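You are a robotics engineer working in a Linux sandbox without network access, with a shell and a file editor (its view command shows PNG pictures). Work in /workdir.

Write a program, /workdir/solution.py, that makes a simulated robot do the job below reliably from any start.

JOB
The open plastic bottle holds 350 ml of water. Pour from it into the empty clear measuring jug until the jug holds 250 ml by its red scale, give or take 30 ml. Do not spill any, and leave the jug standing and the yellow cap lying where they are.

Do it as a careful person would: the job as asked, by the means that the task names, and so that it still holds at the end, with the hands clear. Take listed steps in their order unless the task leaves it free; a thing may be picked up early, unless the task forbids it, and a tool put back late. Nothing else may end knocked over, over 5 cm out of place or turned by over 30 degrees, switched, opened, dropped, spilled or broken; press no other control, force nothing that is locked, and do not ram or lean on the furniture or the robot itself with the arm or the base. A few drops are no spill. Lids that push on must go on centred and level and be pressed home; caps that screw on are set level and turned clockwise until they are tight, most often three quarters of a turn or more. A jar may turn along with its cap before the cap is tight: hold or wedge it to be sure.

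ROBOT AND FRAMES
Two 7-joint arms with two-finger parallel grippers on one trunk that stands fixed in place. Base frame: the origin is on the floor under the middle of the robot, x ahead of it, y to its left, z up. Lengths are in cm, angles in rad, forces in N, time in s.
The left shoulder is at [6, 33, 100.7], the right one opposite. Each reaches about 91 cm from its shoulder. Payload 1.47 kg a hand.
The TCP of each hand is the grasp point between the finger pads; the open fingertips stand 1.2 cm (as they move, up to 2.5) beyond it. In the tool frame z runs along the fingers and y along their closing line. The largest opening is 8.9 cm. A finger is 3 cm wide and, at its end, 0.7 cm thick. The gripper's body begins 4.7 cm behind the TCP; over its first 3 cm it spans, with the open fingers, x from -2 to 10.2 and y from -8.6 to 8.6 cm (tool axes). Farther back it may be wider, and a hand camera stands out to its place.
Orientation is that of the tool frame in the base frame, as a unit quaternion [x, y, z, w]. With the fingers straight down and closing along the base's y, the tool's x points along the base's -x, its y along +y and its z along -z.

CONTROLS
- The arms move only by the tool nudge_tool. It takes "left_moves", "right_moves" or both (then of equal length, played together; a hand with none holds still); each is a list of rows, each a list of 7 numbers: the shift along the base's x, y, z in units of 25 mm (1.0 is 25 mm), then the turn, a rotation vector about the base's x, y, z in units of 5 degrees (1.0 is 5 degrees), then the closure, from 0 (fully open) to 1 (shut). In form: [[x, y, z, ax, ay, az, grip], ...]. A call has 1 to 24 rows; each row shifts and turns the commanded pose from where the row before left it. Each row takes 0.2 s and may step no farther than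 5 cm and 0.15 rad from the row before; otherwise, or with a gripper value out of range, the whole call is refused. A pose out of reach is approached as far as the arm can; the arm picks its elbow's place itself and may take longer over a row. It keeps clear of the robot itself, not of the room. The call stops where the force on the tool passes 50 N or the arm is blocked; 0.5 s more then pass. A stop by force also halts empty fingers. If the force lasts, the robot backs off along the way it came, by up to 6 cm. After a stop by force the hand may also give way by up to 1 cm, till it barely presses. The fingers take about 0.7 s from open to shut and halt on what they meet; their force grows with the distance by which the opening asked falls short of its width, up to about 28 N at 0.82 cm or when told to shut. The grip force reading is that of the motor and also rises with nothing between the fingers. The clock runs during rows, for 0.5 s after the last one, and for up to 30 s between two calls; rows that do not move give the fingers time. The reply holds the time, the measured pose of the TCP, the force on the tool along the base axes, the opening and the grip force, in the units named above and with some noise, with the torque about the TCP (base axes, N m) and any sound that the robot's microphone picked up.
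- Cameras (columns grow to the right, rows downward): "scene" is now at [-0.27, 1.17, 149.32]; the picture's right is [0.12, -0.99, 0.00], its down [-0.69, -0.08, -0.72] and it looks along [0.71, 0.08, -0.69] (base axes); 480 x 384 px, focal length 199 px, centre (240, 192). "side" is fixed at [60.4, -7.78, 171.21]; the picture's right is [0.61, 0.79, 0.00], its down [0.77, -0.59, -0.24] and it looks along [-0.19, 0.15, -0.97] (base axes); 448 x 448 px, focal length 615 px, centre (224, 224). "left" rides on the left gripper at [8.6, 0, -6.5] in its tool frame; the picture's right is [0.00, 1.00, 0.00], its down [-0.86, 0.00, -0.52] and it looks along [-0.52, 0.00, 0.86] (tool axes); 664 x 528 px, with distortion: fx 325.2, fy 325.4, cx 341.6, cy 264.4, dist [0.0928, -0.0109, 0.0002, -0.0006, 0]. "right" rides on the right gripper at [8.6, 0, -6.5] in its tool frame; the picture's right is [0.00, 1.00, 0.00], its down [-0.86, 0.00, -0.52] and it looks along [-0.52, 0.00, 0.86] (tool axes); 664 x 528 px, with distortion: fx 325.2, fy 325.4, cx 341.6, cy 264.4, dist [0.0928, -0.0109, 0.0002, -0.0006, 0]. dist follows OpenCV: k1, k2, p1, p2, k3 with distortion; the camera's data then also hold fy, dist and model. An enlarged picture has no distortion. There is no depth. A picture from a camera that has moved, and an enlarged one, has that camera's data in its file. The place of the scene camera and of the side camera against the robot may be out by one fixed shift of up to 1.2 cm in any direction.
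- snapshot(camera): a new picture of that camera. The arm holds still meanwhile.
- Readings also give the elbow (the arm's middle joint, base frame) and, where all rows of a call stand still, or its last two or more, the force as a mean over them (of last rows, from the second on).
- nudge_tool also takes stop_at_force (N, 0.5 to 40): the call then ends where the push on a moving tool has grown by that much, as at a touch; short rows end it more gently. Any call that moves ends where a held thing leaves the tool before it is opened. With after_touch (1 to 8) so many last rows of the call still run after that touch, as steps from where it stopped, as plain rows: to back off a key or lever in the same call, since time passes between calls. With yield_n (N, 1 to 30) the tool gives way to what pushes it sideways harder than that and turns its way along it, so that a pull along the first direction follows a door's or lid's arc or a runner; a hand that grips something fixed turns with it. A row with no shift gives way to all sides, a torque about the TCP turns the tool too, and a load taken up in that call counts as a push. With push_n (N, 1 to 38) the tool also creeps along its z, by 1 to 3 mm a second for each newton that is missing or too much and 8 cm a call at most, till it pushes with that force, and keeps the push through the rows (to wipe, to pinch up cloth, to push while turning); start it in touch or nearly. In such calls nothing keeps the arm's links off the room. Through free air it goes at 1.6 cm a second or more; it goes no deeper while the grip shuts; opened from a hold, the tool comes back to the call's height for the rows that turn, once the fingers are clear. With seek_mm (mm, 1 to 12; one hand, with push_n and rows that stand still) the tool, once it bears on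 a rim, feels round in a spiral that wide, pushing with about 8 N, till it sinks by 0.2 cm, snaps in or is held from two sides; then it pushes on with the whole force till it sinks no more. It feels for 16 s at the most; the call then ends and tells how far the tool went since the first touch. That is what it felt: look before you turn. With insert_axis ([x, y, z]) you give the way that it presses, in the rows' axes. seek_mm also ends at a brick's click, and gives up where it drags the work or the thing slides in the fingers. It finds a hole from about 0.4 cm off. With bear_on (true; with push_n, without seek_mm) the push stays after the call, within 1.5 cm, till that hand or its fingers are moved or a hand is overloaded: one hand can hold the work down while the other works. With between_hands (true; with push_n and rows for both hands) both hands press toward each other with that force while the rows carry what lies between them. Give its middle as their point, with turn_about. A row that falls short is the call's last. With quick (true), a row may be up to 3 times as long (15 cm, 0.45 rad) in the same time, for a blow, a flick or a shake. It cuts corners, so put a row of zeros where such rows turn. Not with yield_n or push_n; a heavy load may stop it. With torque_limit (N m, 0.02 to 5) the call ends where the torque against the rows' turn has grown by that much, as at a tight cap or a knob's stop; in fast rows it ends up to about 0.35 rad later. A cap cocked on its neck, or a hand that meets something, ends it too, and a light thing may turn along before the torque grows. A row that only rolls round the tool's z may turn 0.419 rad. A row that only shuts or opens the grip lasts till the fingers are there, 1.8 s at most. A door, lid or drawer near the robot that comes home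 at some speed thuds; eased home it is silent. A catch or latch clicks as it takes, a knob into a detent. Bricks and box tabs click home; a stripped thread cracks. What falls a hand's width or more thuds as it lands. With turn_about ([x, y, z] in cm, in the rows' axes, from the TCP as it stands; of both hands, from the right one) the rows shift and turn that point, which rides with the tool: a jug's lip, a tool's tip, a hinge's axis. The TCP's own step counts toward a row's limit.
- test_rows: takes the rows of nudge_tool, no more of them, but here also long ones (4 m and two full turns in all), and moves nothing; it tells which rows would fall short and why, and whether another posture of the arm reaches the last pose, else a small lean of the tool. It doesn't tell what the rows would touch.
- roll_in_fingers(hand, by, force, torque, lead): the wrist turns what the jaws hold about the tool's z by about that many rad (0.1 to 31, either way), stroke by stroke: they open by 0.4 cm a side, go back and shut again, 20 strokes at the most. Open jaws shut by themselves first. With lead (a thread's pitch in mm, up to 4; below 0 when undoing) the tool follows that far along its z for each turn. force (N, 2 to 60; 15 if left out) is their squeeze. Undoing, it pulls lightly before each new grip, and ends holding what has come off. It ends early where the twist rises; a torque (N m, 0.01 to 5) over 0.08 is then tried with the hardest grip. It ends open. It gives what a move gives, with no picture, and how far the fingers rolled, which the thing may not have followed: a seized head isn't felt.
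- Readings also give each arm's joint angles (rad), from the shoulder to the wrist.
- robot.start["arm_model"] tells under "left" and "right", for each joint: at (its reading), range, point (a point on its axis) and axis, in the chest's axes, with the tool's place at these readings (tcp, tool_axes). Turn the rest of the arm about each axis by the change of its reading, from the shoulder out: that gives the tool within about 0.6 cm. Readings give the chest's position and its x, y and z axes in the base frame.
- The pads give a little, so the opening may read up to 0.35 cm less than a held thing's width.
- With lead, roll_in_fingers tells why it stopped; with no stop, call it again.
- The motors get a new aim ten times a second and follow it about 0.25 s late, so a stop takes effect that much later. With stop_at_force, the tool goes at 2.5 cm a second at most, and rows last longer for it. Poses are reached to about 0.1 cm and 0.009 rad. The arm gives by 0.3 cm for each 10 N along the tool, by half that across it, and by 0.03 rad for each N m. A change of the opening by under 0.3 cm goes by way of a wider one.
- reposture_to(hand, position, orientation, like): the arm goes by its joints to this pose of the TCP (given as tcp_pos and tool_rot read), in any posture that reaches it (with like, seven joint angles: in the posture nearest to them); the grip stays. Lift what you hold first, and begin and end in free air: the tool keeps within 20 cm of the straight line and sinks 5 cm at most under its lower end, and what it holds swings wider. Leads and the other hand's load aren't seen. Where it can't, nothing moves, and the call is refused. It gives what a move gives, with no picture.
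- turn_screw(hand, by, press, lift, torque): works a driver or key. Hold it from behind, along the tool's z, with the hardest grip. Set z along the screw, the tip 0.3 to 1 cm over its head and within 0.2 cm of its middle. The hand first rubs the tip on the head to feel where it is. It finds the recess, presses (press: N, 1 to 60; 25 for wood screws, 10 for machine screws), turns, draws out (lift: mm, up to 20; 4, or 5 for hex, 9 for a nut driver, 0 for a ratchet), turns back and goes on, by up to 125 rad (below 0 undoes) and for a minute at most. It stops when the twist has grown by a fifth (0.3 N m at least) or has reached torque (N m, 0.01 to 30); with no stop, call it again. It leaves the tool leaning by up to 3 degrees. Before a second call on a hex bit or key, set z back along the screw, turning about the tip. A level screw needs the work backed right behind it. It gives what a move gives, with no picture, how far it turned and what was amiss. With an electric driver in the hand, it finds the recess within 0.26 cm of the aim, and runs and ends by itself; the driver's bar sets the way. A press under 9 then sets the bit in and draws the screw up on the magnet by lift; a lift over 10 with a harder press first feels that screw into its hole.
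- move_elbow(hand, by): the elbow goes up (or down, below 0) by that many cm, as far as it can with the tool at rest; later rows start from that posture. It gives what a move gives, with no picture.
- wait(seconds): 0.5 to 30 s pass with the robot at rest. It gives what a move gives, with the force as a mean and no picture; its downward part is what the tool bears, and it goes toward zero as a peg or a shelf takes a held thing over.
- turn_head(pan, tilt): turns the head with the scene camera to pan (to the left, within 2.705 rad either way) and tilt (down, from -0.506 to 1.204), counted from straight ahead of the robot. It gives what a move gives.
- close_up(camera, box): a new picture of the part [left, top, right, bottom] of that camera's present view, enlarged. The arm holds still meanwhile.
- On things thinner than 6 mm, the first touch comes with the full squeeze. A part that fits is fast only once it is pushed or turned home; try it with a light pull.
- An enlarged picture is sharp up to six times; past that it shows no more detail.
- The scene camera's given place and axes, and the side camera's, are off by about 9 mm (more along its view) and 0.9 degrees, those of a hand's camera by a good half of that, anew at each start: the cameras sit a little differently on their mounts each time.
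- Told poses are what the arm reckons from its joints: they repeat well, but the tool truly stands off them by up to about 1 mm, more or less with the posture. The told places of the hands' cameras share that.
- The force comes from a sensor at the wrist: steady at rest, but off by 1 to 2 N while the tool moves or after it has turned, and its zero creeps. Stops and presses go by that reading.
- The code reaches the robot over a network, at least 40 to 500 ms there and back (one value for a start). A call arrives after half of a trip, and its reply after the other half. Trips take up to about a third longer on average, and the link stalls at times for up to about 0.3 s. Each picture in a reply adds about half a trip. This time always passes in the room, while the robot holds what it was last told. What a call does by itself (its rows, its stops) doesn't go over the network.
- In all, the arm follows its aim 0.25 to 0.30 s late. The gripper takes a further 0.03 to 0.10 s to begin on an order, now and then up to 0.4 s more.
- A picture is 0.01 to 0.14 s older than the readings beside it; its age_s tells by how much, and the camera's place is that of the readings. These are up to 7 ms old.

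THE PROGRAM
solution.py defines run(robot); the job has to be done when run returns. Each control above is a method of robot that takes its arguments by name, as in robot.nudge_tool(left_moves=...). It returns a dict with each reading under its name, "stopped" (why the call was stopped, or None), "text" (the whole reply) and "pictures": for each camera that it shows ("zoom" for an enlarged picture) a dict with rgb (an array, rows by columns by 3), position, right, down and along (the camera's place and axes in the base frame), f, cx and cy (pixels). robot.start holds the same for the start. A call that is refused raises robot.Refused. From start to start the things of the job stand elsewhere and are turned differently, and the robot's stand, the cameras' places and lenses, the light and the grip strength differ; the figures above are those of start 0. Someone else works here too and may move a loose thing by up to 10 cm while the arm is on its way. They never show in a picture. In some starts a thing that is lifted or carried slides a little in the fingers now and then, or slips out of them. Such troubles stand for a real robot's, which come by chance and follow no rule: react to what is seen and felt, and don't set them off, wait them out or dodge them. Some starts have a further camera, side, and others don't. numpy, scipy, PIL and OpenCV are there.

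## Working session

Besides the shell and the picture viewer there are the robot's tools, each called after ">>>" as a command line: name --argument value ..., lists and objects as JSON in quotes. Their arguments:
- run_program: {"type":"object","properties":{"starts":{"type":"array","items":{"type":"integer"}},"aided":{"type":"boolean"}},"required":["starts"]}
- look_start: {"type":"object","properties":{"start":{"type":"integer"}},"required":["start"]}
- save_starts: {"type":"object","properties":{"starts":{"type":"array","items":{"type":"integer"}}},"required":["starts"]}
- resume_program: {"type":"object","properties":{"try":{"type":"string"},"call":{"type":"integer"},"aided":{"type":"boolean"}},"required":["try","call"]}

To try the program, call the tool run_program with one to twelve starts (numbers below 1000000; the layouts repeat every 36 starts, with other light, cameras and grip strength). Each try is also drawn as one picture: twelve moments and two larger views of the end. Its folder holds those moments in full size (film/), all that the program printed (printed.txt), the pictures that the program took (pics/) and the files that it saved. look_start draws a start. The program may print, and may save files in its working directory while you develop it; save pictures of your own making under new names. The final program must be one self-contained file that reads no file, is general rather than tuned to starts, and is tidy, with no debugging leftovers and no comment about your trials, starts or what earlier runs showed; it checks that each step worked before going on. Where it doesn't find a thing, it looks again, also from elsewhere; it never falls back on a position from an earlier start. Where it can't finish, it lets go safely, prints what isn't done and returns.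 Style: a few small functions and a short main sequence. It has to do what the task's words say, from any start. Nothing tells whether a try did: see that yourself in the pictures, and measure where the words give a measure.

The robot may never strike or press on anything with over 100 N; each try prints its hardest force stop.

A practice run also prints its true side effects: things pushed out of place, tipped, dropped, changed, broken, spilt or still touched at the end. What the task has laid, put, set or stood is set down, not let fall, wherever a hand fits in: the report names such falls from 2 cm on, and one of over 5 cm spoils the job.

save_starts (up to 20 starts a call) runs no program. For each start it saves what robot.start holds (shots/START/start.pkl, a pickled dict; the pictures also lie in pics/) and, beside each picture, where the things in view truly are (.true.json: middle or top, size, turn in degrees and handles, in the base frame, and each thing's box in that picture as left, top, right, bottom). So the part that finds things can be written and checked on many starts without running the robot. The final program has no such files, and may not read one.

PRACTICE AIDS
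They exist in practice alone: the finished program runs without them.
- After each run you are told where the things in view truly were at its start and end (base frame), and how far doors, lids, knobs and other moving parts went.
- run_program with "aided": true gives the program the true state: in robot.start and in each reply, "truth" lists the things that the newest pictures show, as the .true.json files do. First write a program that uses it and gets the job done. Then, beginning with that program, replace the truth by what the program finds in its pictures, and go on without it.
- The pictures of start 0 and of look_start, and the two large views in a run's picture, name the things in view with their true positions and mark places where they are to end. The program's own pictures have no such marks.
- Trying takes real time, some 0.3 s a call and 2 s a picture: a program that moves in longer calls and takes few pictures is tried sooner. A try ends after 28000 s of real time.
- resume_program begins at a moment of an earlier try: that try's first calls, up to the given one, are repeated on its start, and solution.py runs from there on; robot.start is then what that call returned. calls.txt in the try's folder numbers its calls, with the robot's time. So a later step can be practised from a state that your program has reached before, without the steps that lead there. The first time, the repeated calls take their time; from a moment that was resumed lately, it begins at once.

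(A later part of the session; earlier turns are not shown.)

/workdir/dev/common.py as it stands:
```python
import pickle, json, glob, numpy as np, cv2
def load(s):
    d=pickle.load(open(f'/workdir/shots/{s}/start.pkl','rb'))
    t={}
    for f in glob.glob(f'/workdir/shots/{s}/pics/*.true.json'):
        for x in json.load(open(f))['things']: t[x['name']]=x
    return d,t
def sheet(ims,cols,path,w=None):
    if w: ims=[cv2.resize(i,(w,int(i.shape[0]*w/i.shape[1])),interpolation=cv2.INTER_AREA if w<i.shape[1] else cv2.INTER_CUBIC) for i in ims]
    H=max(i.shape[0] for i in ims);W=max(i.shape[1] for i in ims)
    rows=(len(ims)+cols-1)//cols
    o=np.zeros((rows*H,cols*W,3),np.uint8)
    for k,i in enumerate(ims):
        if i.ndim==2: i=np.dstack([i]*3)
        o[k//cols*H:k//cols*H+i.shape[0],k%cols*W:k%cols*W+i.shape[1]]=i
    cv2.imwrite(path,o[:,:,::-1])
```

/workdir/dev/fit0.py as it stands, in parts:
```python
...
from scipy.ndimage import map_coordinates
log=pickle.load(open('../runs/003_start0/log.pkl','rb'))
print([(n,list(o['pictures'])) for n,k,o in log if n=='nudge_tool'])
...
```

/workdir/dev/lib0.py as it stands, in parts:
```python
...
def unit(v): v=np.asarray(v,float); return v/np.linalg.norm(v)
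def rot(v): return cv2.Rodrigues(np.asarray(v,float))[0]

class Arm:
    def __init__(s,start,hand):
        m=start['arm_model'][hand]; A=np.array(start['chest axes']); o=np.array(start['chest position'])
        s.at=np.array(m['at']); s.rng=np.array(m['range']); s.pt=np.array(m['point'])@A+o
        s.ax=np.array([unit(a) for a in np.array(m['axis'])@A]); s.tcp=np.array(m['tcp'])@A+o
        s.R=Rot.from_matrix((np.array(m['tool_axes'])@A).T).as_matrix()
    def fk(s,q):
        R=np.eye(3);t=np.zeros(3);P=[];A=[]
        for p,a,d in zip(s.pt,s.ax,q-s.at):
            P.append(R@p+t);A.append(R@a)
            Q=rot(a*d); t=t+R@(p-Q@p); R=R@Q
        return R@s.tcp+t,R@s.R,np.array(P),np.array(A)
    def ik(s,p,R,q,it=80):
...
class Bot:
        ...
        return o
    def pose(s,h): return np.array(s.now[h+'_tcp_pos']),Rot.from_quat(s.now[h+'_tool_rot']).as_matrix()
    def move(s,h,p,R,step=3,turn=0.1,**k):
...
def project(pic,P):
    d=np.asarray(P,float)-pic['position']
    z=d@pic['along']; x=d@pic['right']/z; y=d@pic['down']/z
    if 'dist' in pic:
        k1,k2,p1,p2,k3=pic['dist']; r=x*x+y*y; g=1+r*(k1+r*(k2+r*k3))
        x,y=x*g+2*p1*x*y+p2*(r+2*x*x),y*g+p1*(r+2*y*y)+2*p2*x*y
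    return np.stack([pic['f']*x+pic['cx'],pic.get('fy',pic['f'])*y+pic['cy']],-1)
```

>>> run_program --starts '[4]' --aided true

```text
start 4: the program ran to its end; ended at 192 s after 119 calls; force stops 0; side effects: none; picture: runs/005_start4/film.png
truly, at the start (base frame, cm): water bottle middle [54.6, -6.4, 85.6], turned 68.0 degrees; measuring jug middle [72.9, 9.8, 82.2], turned -18.0 degrees
truly, at the end (base frame, cm): water bottle middle [54.6, -6.3, 85.6], turned 64.0 degrees; measuring jug middle [72.9, 9.8, 82.2], turned -18.0 degrees; lid middle [60.6, -18.2, 75.6], turned -135.0 degrees
1.19 [4.34, -2.67, -4.25] [0.18, -0.38, 0.64] 6.12 19.8 
91 t 147.2 tilt 91.19 [4.39, -2.7, -4.24] [0.18, -0.39, 0.62] 6.12 19.8 
91 t 151.0 tilt 91.28 [4.4, -2.73, -4.16] [0.18, -0.4, 0.63] 6.12 19.5 
move right [78.5 -0.4 94.1] err [-0.06 -0.01  0.07] 0.51 [3.061, -1.391, -2.087, 1.422, -0.101, -0.939, -2.571]
92 t 153.4 tilt 91.58 [4.48, -2.67, -4.07] [0.18, -0.4, 0.63] 6.12 19.2 
92 t 155.0 tilt 91.58 [4.47, -2.64, -4.07] [0.17, -0.39, 0.62] 6.12 19.3 
92 t 158.8 tilt 91.58 [4.49, -2.62, -3.98] [0.16, -0.35, 0.66] 6.12 19.5 
move right [78.5 -0.3 91.1] err [ 0.   -0.03 -0.08] 0.18 [3.023, -1.491, -1.962, 1.426, -0.068, -0.904, -2.379]
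70 t 162.7 tilt 70.13 [3.67, -3.47, -4.26] [0.26, -0.35, 0.73] 6.12 19.2 
move right [78.5 -0.3 91.3] err [ 0.01  0.07 -0.03] 0.35 [2.957, -1.531, -1.81, 1.47, 0.038, -0.836, -2.264]
50 t 166.1 tilt 50.24 [2.81, -4.27, -4.55] [0.35, -0.39, 0.76] 6.12 19.3 
move right [80.  -2.6 90.2] err [-0.09 -0.07 -0.01] 0.31 [2.855, -1.607, -1.674, 1.484, 0.143, -0.712, -2.075]
25 t 170.0 tilt 24.97 [1.67, -4.72, -4.55] [0.4, -0.4, 0.69] 6.12 18.9 
move right [81.  -4.1 90.7] err [ 0.   -0.03 -0.05] 0.31 [2.782, -1.641, -1.562, 1.471, 0.326, -0.565, -1.908]
0 t 173.8 tilt 0.12 [0.36, -5.07, -4.44] [0.4, -0.4, 0.63] 6.12 19.5 
move right [54.6 -6.4 91. ] err [-0.02 -0.09  0.  ] 0.11 [2.03, -1.438, -1.658, 2.44, 0.422, -0.131, -1.955]
up t 179.6 tilt 0.18 [-0.83, -4.71, -3.92] [0.5, -0.2, 0.13] 6.12 19.2 
nudge_tool STOPPED stopped in row 12 (right hand): the force on the tool changed by as much as was asked; the commanded pose now lies on the row's line, as far along as the tool got
move right [54.6 -6.4 85.5] err [-0.05  0.02  0.57] 0.19 [2.049, -1.548, -1.763, 2.412, 0.347, -0.141, -2.028]
down t 184.6 tilt 0.09 [0.01, 0.26, -0.03] [0.03, 0.03, 0.02] 6.12 19.2 
open t 187.4 tilt 0.14 [0.08, -0.03, 0.2] [-0.02, 0.01, 0.01] 8.84 0.0 
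move right [ 51.3 -14.8  86. ] err [0.02 0.06 0.05] 0.42 [1.733, -1.436, -1.799, 2.553, 0.325, 0.059, -2.018]
pre t 191.0 tilt 0.36 [0.13, -0.12, 0.26] [-0.05, 0.03, 0.04] 8.84 0.1 
[{'name': 'water bottle', 'centre': [54.6, -6.3, 85.6], 'size': [6.4, 6.4, 21.3], 'yaw': 64.0, 'tilt': 0, 'foot_top_z': [75.0, 96.3]}, {'name': 'measuring jug', 'centre': [72.9, 9.8, 82.2], 'size': [17.3, 12.0, 14.5], 'yaw': -18.0, 'tilt': 0, 'foot_top_z': [75.0, 89.5], 'handles': [[80.5, 7.3, 83.0]]}, {'name': 'lid', 'centre': [60.6, -18.2, 75.6], 'size': [3.2, 3.2, 1.3], 'yaw': -135.0, 'tilt': 0, 'foot_top_z': [75.0, 76.3]}]
```

```bash
cd /workdir/runs/005_start4; cut -c1-140 printed.txt | head -26; sed -n '27,82p' printed.txt | grep -v move | cut -c1-52; cd ../../dev; python3 -c "
from common import *
log=pickle.load(open('../runs/005_start4/log.pkl','rb'))
Z=[o['pictures']['zoom']['rgb'] for n,k,o in log if n=='close_up']
R=[o['pictures']['right']['rgb'] for n,k,o in log if n=='snapshot' and k['camera']=='right']
print(len(Z),len(R))
sheet([Z[0],R[0],R[3],Z[4],Z[6],Z[8],Z[13],Z[14],R[4],Z[15],Z[16],R[6]],4,'/tmp/a.png',500)"
```

```text
truth [54.6 -6.4 85.6] [72.9, 9.8, 82.2]
[-0.279, -0.588, 0.161, 3.142, -0.74, -0.845, 0.475]
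[1.545, -1.098, -1.26, 2.534, 0.562, 0.244, -1.667]
truth [54.6 -6.4 85.6] [72.9, 9.8, 82.2]
move right [ 51.3 -14.8  86. ] err [-0.03 -0.04 -0.05] 0.2 [1.733, -1.428, -1.794, 2.55, 0.377, 0.065, -2.068]
pre t 10.9 tilt 0.2 [-0.95, -4.8, -2.05] [0.46, -0.18, 0.11] 8.87 0.0 
pre t 16.5 tilt 0.15 [-0.95, -4.77, -2.07] [0.47, -0.18, 0.12] 8.87 0.1 
truth [54.6 -6.4 85.6] [72.9, 9.8, 82.2]
move right [54.6 -6.4 86. ] err [ 0.04 -0.03 -0.06] 0.2 [2.053, -1.543, -1.763, 2.409, 0.36, -0.14, -2.033]
at t 21.1 tilt 0.2 [-1.12, -4.83, -2.23] [0.47, -0.21, 0.05] 8.87 0.1 
truth [54.6 -6.4 85.6] [72.9, 9.8, 82.2]
shut t 24.6 tilt 0.15 [-1.46, -4.96, -2.13] [0.45, -0.21, 0.07] 6.12 19.4 
move right [54.6 -6.4 91. ] err [ 0.07  0.03 -0.01] 0.46 [2.033, -1.436, -1.665, 2.433, 0.401, -0.117, -1.932]
up t 28.5 tilt 0.32 [-1.15, -4.69, -5.9] [0.46, -0.19, 0.04] 6.12 19.3 
up t 34.1 tilt 0.32 [-1.16, -4.61, -5.93] [0.46, -0.19, 0.05] 6.12 20.2 
truth [54.7 -6.2 90.7] [72.9, 9.8, 82.2]
move right [81.  -4.1 90.7] err [-0.03  0.04  0.08] 0.24 [2.784, -1.625, -1.576, 1.475, 0.33, -0.569, -1.895]
0 t 40.3 tilt 0.21 [0.24, -5.33, -6.61] [0.43, -0.42, 0.65] 6.12 19.9 
move right [80.  -2.6 90.2] err [ 0.02 -0.05  0.01] 0.28 [2.859, -1.578, -1.712, 1.482, 0.14, -0.698, -2.023]
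25 t 44.1 tilt 24.75 [1.62, -5.04, -6.54] [0.41, -0.33, 0.74] 6.12 19.9 
move right [78.5 -0.3 91.3] err [ 0.02 -0.08  0.02] 0.21 [2.96, -1.508, -1.847, 1.473, 0.03, -0.84, -2.215]
50 t 48.0 tilt 50.05 [2.73, -4.51, -6.61] [0.37, -0.3, 0.79] 6.12 20.3 
move right [78.6 -0.4 91.1] err [-0.01  0.02 -0.03] 0.29 [2.993, -1.485, -1.918, 1.45, -0.014, -0.869, -2.285]
60 t 50.8 tilt 60.14 [3.1, -3.99, -6.53] [0.36, -0.31, 0.73] 6.12 19.6 
truth [78.8 -0.5 91. ] [72.9, 9.8, 82.2]
move right [78.5 -0.4 91.1] err [ 0.06  0.04 -0.03] 0.27 [3.012, -1.485, -1.944, 1.433, -0.038, -0.885, -2.306]
64 t 54.4 tilt 63.85 [3.32, -3.81, -6.47] [0.33, -0.
64 t 56.0 tilt 63.85 [3.29, -3.82, -6.49] [0.33, -0.
64 t 59.7 tilt 63.85 [3.28, -3.85, -6.49] [0.34, -0.
68 t 62.9 tilt 68.12 [3.41, -3.7, -6.45] [0.34, -0.3
68 t 64.5 tilt 68.12 [3.43, -3.71, -6.45] [0.33, -0.
68 t 68.3 tilt 68.12 [3.47, -3.78, -6.42] [0.33, -0.
72 t 71.6 tilt 72.08 [3.53, -3.62, -6.37] [0.3, -0.2
72 t 73.2 tilt 72.08 [3.58, -3.63, -6.41] [0.3, -0.3
72 t 76.9 tilt 72.08 [3.61, -3.59, -6.36] [0.32, -0.
75 t 80.0 tilt 74.91 [3.57, -3.5, -6.34] [0.32, -0.3
75 t 81.7 tilt 74.91 [3.59, -3.51, -6.41] [0.31, -0.
75 t 85.5 tilt 74.91 [3.61, -3.44, -6.42] [0.32, -0.
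78 t 88.5 tilt 77.95 [3.72, -3.33, -6.3] [0.27, -0.3
78 t 90.1 tilt 77.95 [3.74, -3.35, -6.31] [0.27, -0.
78 t 93.9 tilt 77.95 [3.77, -3.36, -6.36] [0.28, -0.
81 t 96.9 tilt 80.93 [3.83, -3.2, -6.17] [0.27, -0.3
81 t 98.5 tilt 80.93 [3.86, -3.2, -6.22] [0.25, -0.3
81 t 102.3 tilt 80.93 [3.87, -3.14, -6.22] [0.24, -0
84 t 105.3 tilt 83.98 [4.01, -3.1, -5.88] [0.23, -0.
84 t 106.9 tilt 83.98 [3.93, -3.12, -5.74] [0.24, -0
84 t 110.7 tilt 83.98 [3.91, -3.09, -5.64] [0.23, -0
86 t 113.5 tilt 86.07 [4.0, -2.98, -5.48] [0.24, -0.
86 t 115.2 tilt 86.07 [4.04, -2.95, -5.32] [0.22, -0
86 t 118.9 tilt 86.07 [4.07, -2.97, -5.2] [0.21, -0.
88 t 121.8 tilt 88.22 [4.17, -2.92, -5.04] [0.2, -0.
88 t 123.4 tilt 88.22 [4.14, -2.88, -4.94] [0.2, -0.
88 t 127.1 tilt 88.22 [4.18, -2.85, -4.91] [0.21, -0
89 t 129.6 tilt 88.65 [4.23, -2.83, -4.72] [0.21, -0
89 t 131.2 tilt 88.65 [4.23, -2.8, -4.68] [0.21, -0.
89 t 134.9 tilt 88.65 [4.14, -2.87, -4.63] [0.19, -0
90 t 137.6 tilt 90.04 [4.31, -2.71, -4.53] [0.17, -0
90 t 139.2 tilt 90.04 [4.3, -2.7, -4.46] [0.19, -0.4
90 t 142.9 tilt 90.04 [4.27, -2.73, -4.37] [0.16, -0
91 t 145.6 tilt 91.19 [4.34, -2.67, -4.25] [0.18, -0
91 t 147.2 tilt 91.19 [4.39, -2.7, -4.24] [0.18, -0.
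91 t 151.0 tilt 91.28 [4.4, -2.73, -4.16] [0.18, -0.
92 t 153.4 tilt 91.58 [4.48, -2.67, -4.07] [0.18, -0
92 t 155.0 tilt 91.58 [4.47, -2.64, -4.07] [0.17, -0
92 t 158.8 tilt 91.58 [4.49, -2.62, -3.98] [0.16, -0
70 t 162.7 tilt 70.13 [3.67, -3.47, -4.26] [0.26, -0
50 t 166.1 tilt 50.24 [2.81, -4.27, -4.55] [0.35, -0
17 7
```

View /tmp/a.png

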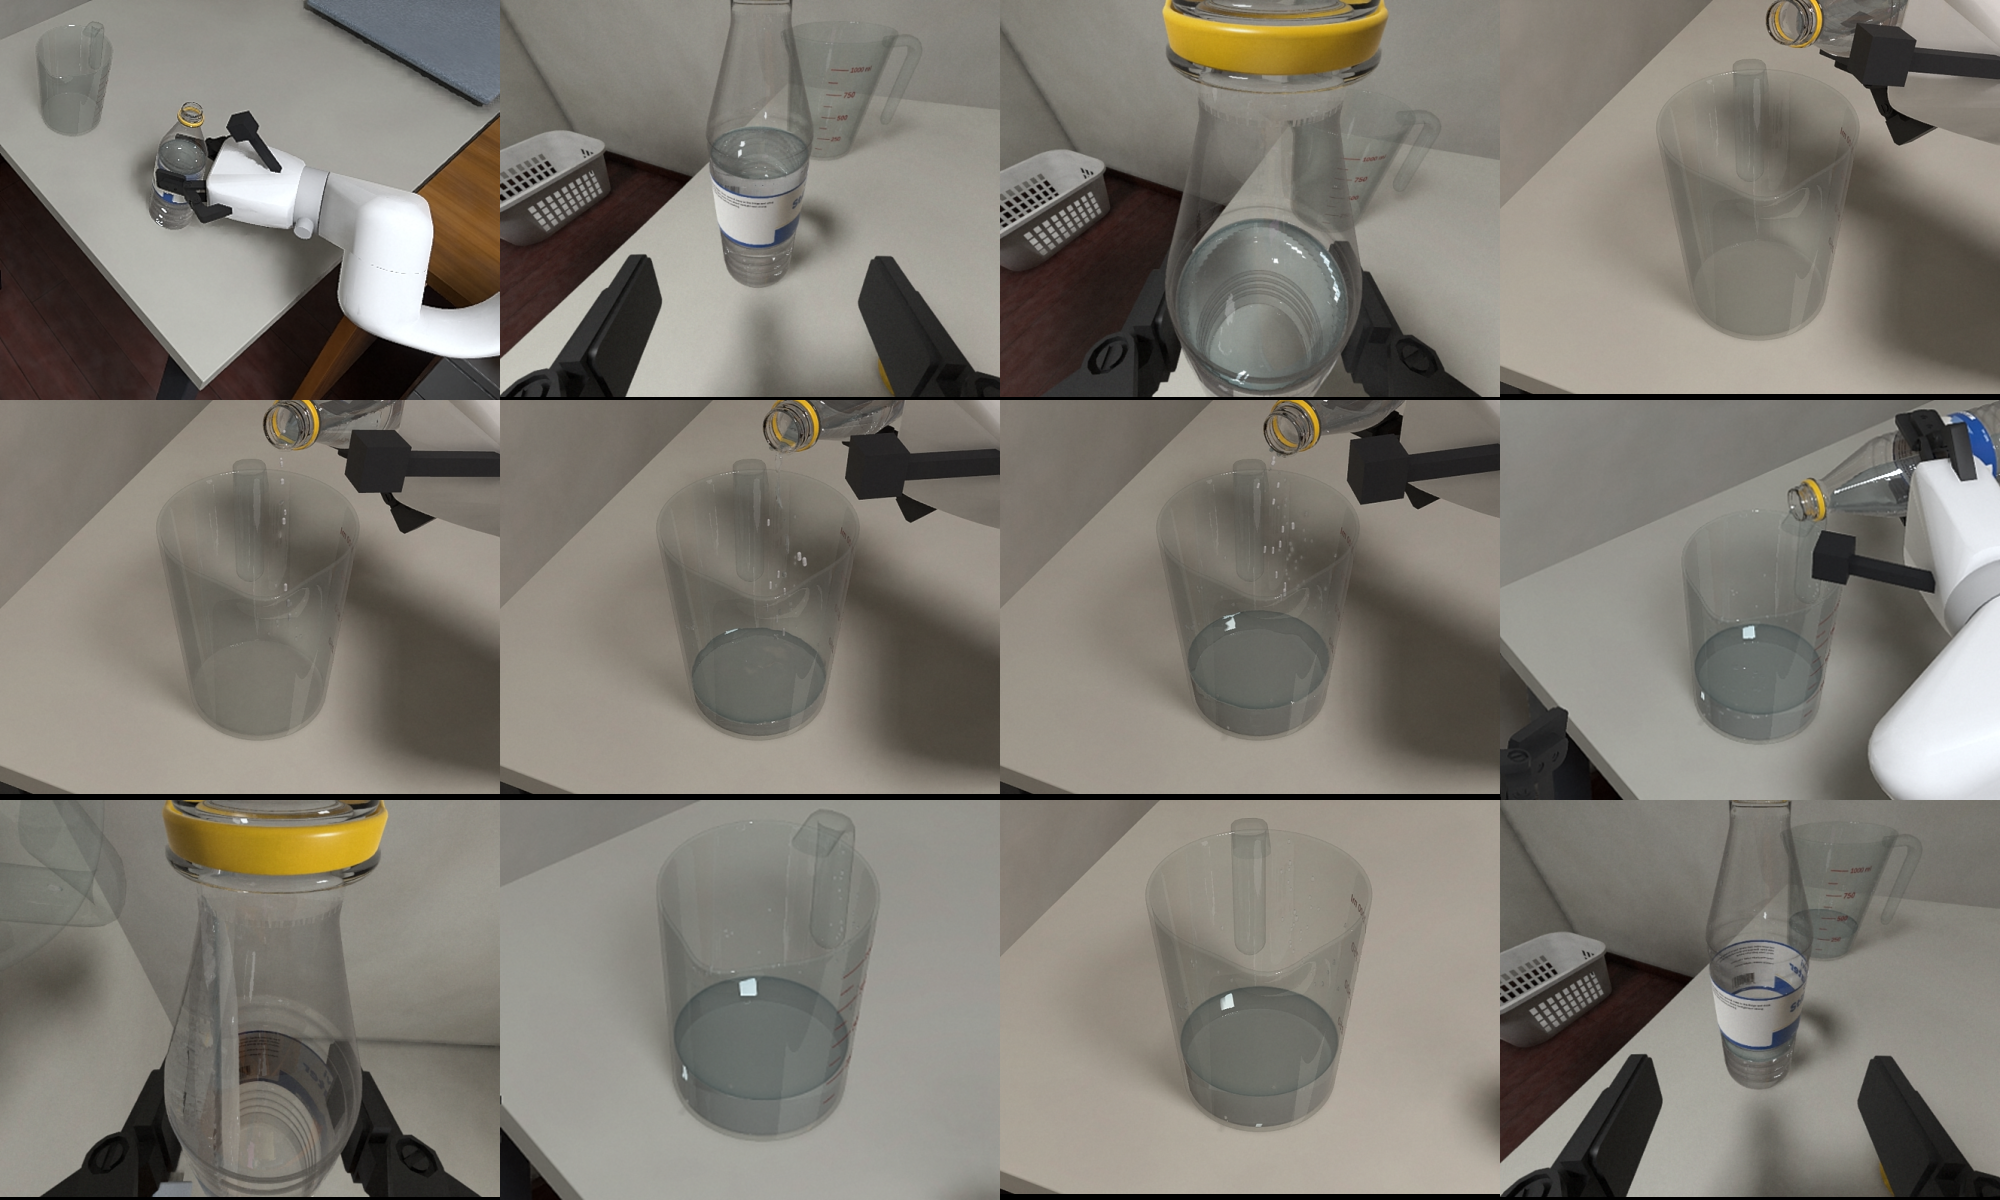

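```bash
cd /workdir/dev; cat > fit1.py <<'E'
from common import *; from lib0 import *
from scipy.ndimage import map_coordinates, gaussian_filter
from scipy.optimize import minimize
log=pickle.load(open('../runs/005_start4/log.pkl','rb'))
Z=[o['pictures']['zoom'] for n,k,o in log if n=='close_up']
def enh(im): 
    lo,hi=np.percentile(im,[3,99]);return np.clip((im-lo)/(hi-lo)*255,0,255).astype('u1')
sheet([enh(Z[15]['rgb'][:,100:400]),enh(Z[16]['rgb'][:,130:540]),enh(Z[10]['rgb'][:,130:540])],3,'/tmp/a.png',660)
E
python3 fit1.py
```

```text
(no output)
```

View /tmp/a.png

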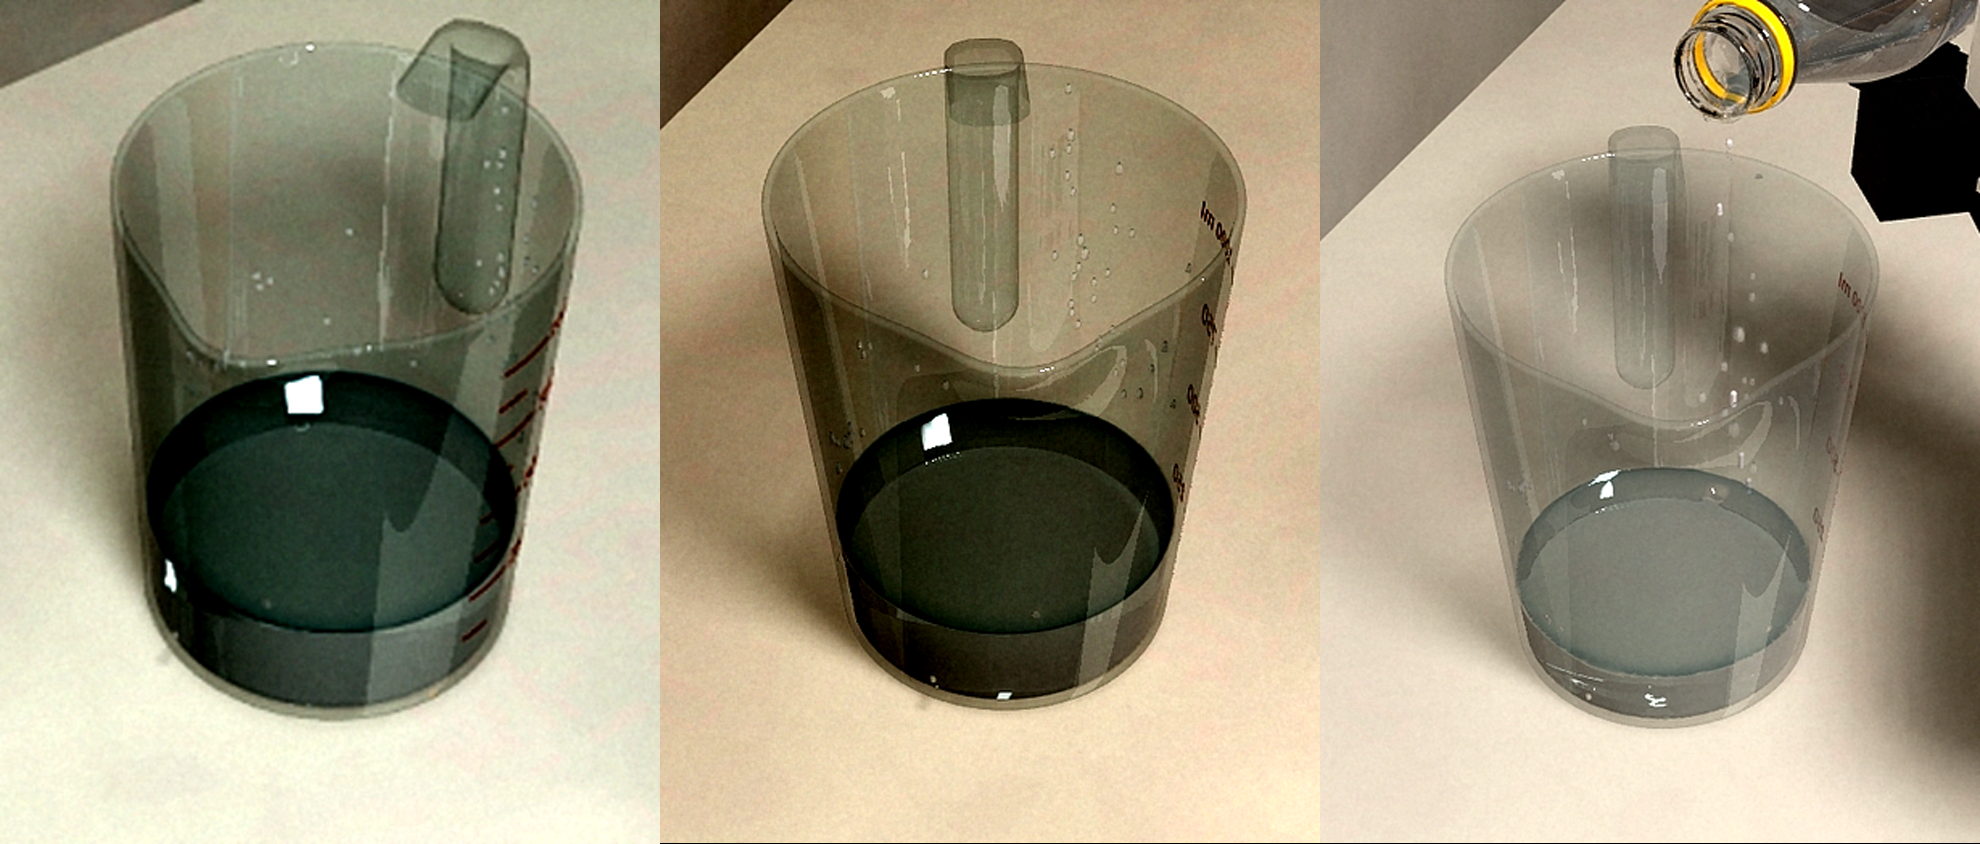

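```bash
cd /workdir/dev; cat > room.py <<'E'
from common import *; from lib0 import *
def rect(p,z,s=2):
    X,Y=np.meshgrid(np.arange(170,-10,-1/s),np.arange(90,-110,-1/s),indexing='ij'); P=np.dstack([X,Y,0*X+z]); uv=project(p,P).astype('f4')
    uv[(P-p['position'])@p['along']<5]=-9
    im=cv2.remap(p['rgb'],uv[...,0],uv[...,1],cv2.INTER_LINEAR)
    for x in range(0,170,20): cv2.line(im,(0,(170-x)*s),(8,(170-x)*s),(0,255,0),1);cv2.putText(im,str(x),(9,(170-x)*s+4),0,.35,(0,255,0))
    for y in range(-100,90,20):
        cv2.putText(im,str(y),((90-y)*s-8,10),0,.35,(0,255,0))
        for x in range(0,170,20): cv2.circle(im,((90-y)*s,(170-x)*s),1,(0,255,0))
    return im
ims=[]
for s in (0,1,6,10,21,29):
    d,t=load(s); ims.append(rect(d['pictures']['scene'],75));ims.append(rect(d['pictures']['scene'],0))
sheet(ims,4,'/tmp/a.png')
E
python3 room.py
```

```text
(no output)
```

View /tmp/a.png

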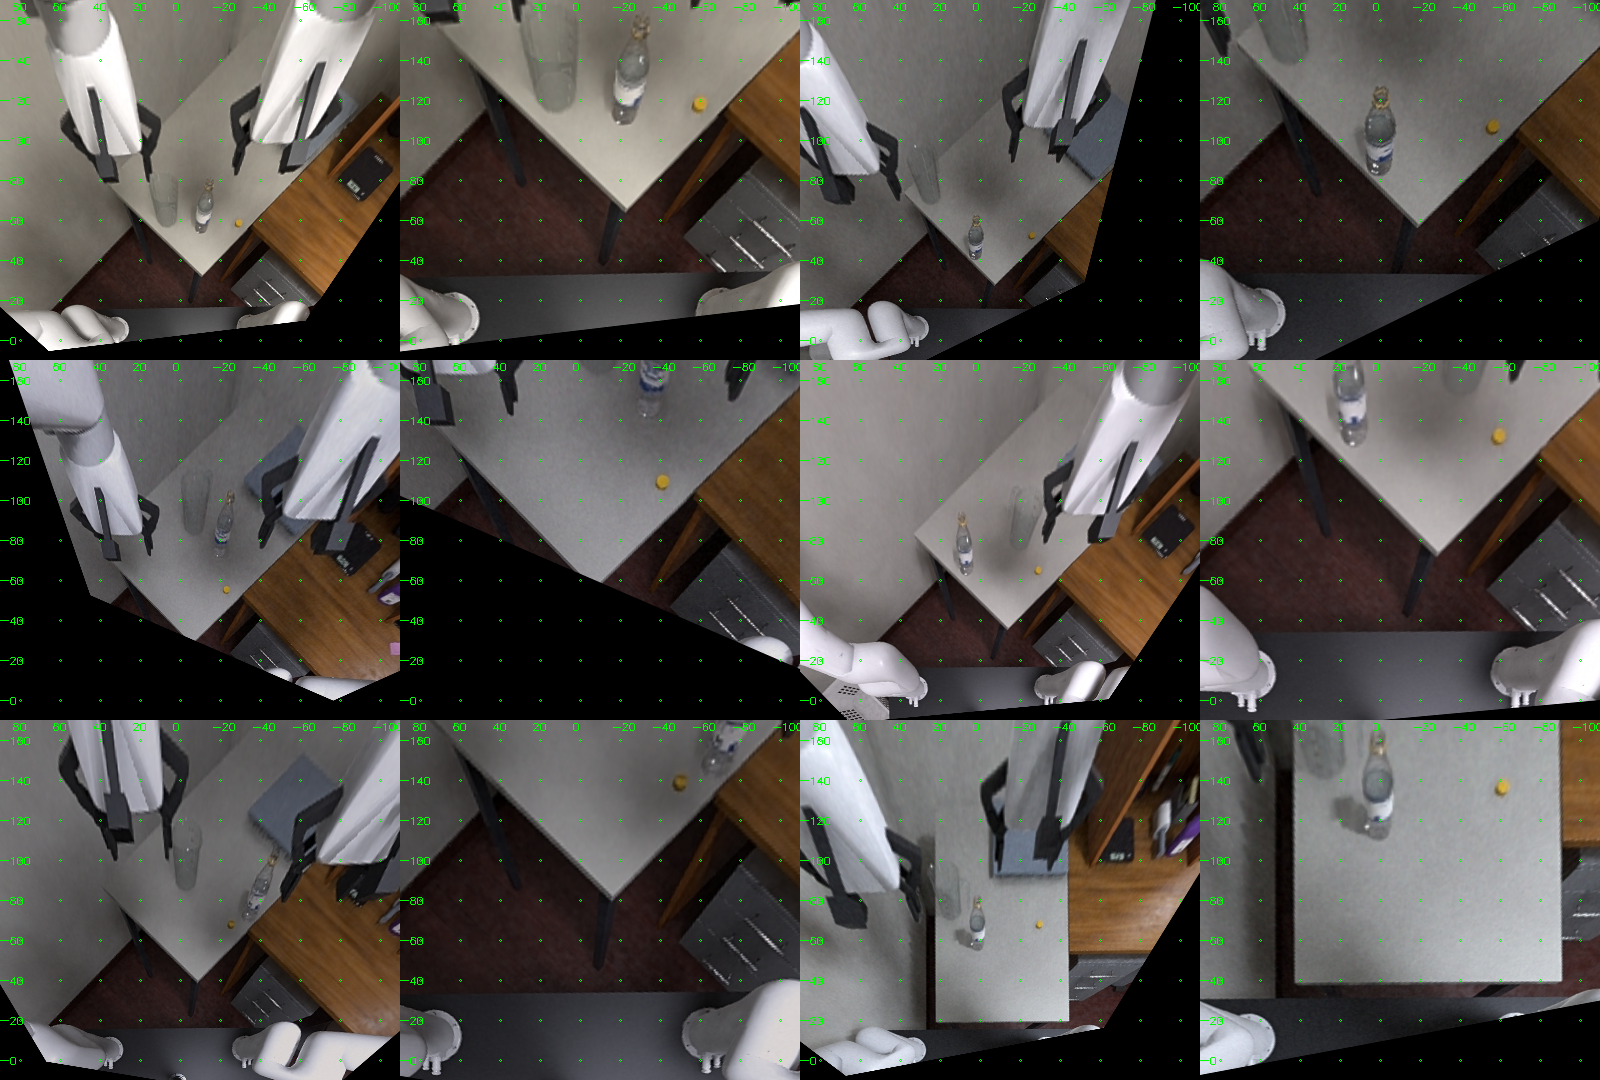

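```bash
cd /workdir/dev; cat > null.py <<'E'
from common import *; from lib0 import *
np.set_printoptions(precision=2,suppress=True)
for run in('003_start0','005_start4'):
  log=pickle.load(open(f'../runs/{run}/log.pkl','rb'))
  A={h:Arm(log[0][2],h) for h in('left','right')}
  prev=log[0][2]
  for n,k,o in log[1:]:
    if n=='nudge_tool':
        h='left' if 'left_moves' in k else 'right'
        q=np.array(prev[h+'_joint angles']);q1=np.array(o[h+'_joint angles'])
        if abs(q-q1).max()>.12:
            p0,R0,*_=A[h].fk(q);p1,R1,*_=A[h].fk(q1);w=Rot.from_matrix(R1@R0.T).as_rotvec();q0=q
            for t in np.linspace(0,1,40):
                r=A[h].ik(p0+t*(p1-p0),rot(w*t)@R0,q); q=q if r is None else r
            print(h,q1-q0,'err',q-q1,'fk',p1-o[h+'_tcp_pos'])
    if 'left_joint angles' in o: prev=o
print([ (n,list(o)) for n,k,o in log if n in('snapshot',)][0])
E
python3 null.py
```

```text
left [-0.16 -0.66 -0.11  0.25 -0.25  0.36 -0.27] err [ 0. -0. -0.  0. -0.  0.  0.] fk [ 0.02 -0.   -0.01]
right [-0.01  0.23  0.44  0.49  1.96 -0.7  -1.61] err [ 0.  0. -0. -0.  0. -0. -0.] fk [0.02 0.03 0.  ]
left [-0.34  0.64  0.71 -0.21  0.12 -0.73  0.1 ] err [-0.   -0.    0.   -0.    0.01  0.   -0.  ] fk [ 0.04  0.07 -0.05]
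left [ 0.18 -0.15  0.03  0.4   1.81 -0.19 -1.58] err [-0.03 -0.04  0.03  0.01 -0.03  0.02  0.06] fk [ 0.01 -0.   -0.02]
left [-0.32 -0.39  0.49  0.15  0.48  0.46  0.06] err [ 0.08  0.32 -0.2  -0.03 -0.06 -0.11 -0.31] fk [ 0.03  0.05 -0.02]
right [ 0.19 -0.33 -0.53  0.02 -0.19 -0.18 -0.4 ] err [ 0.    0.01  0.01 -0.    0.04  0.   -0.03] fk [ 0.04 -0.02  0.  ]
right [ 0.32 -0.12  0.03 -0.14 -0.02 -0.21  0.03] err [ 0.    0.    0.   -0.    0.02  0.   -0.02] fk [-0.07  0.09 -0.  ]
right [ 0.75 -0.19  0.09 -0.96 -0.07 -0.45  0.04] err [-0.    0.02 -0.03  0.01 -0.02  0.    0.05] fk [-0.08  0.12 -0.01]
right [ 0.08  0.05 -0.14  0.   -0.19 -0.13 -0.13] err [-0.   -0.01  0.01 -0.    0.   -0.   -0.02] fk [-0.03  0.09 -0.08]
right [ 0.1   0.07 -0.14 -0.01 -0.11 -0.14 -0.19] err [ 0.    0.01 -0.01  0.   -0.    0.    0.02] fk [ 0.01 -0.06 -0.05]
right [-0.04 -0.1   0.13  0.    0.03  0.03  0.19] err [ 0.04  0.1  -0.13 -0.   -0.03 -0.03 -0.19] fk [-0.04  0.04 -0.11]
right [-0.07 -0.04  0.15  0.05  0.11  0.07  0.12] err [ 0.    0.01 -0.01  0.   -0.    0.    0.01] fk [-0.01  0.02 -0.01]
right [-0.1  -0.08  0.14  0.01  0.1   0.12  0.19] err [-0.   -0.01  0.01 -0.    0.   -0.   -0.02] fk [ 0.04 -0.05 -0.04]
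right [-0.08 -0.03  0.11 -0.01  0.18  0.15  0.17] err [ 0.   -0.01  0.01 -0.    0.01 -0.   -0.02] fk [ 0.02  0.06 -0.01]
right [-0.75  0.2  -0.09  0.97  0.1   0.43 -0.05] err [ 0.    0.    0.01 -0.    0.05  0.   -0.05] fk [ 0.04 -0.    0.05]
right [-0.31  0.1  -0.03  0.15 -0.02  0.18  0.01] err [ 0.    0.    0.   -0.    0.02  0.   -0.02] fk [ 0.03 -0.04 -0.02]
('snapshot', ['stopped', 'text', 'taken', 'truth', 'pictures'])
```

```bash
cd /workdir/dev; cat > m.py <<'E'
from common import *; from lib0 import *
np.set_printoptions(precision=2,suppress=True,linewidth=150)
O=[];S=[]
for s in range(36):
    d,t=load(s)
    for h in('left','right'):
        R=Rot.from_quat(d[h+'_tool_rot']).as_matrix();p=d['pictures'][h]
        O.append(np.r_[R.T@(p['position']-d[h+'_tcp_pos']),R.T@p['along']])
    S.append(d['pictures']['scene']['position'])
O=np.array(O);print(O.min(0),O.max(0),O.std(0));print(np.min(S,0),np.max(S,0))
print(O[::2][[12,13,17,18,24,26,29]])
log=pickle.load(open('../runs/005_start4/log.pkl','rb'))
P=[o['pictures']['right'] for n,k,o in log if n=='snapshot' and k['camera']=='right']
log=pickle.load(open('../runs/003_start0/log.pkl','rb'))
Z=[o['pictures']['zoom'] for n,k,o in log if n=='close_up']
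def side(p,B,s=30):
    f=unit(np.r_[B-p['position'][:2],0]);r=np.array([f[1],-f[0],0])
    U,V=np.meshgrid(np.arange(-5,5,1/s),np.arange(23,-1,-1/s));X=np.r_[B,75]+U[...,None]*r+V[...,None]*[0,0,1]
    uv=project(p,X).astype('f4');im=cv2.remap(p['rgb'],uv[...,0],uv[...,1],1)
    for z in range(23): cv2.line(im,(0,(23-z)*s),(25,(23-z)*s),(0,255,0));cv2.putText(im,str(z),(0,(23-z)*s-2),0,.4,(0,255,0))
    return im
def unwrap(p,J,s=30):
    A,V=np.meshgrid(np.radians(np.arange(-110,-10,.3)),np.arange(23,-1,-1/s));r=5+V/14.5
    uv=project(p,np.dstack([J[0]+r*np.cos(A),J[1]+r*np.sin(A),75+V])).astype('f4');im=cv2.remap(p['rgb'],uv[...,0],uv[...,1],1)
    for z in range(23): cv2.line(im,(0,(23-z)*s),(25,(23-z)*s),(0,255,0));cv2.putText(im,str(z),(0,(23-z)*s-2),0,.4,(0,255,0))
    return im
sheet([side(P[0],np.array([54.6,-6.4])),side(P[2],np.array([54.6,-6.4])),side(Z[3],np.array([55.4,-10])),unwrap(Z[5],[61.15,6.45]),unwrap(Z[6],[61.15,6.45])],5,'/tmp/a.png')
E
python3 m.py
```

```text
[ 8.48 -0.2  -6.6  -0.52 -0.    0.85] [ 8.84  0.18 -6.45 -0.52  0.    0.86] [0.09 0.1  0.04 0.   0.   0.  ]
[ -1.45  -4.46 148.12] [  0.61   4.37 151.99]
[[ 8.5   0.07 -6.48 -0.52  0.    0.86]
 [ 8.75 -0.11 -6.49 -0.52  0.    0.86]
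 [ 8.55 -0.12 -6.49 -0.52  0.    0.86]
 [ 8.62 -0.16 -6.49 -0.52  0.    0.86]
 [ 8.64  0.18 -6.49 -0.52 -0.    0.86]
 [ 8.5   0.09 -6.49 -0.52 -0.    0.86]
 [ 8.48  0.02 -6.52 -0.52 -0.    0.86]]
```

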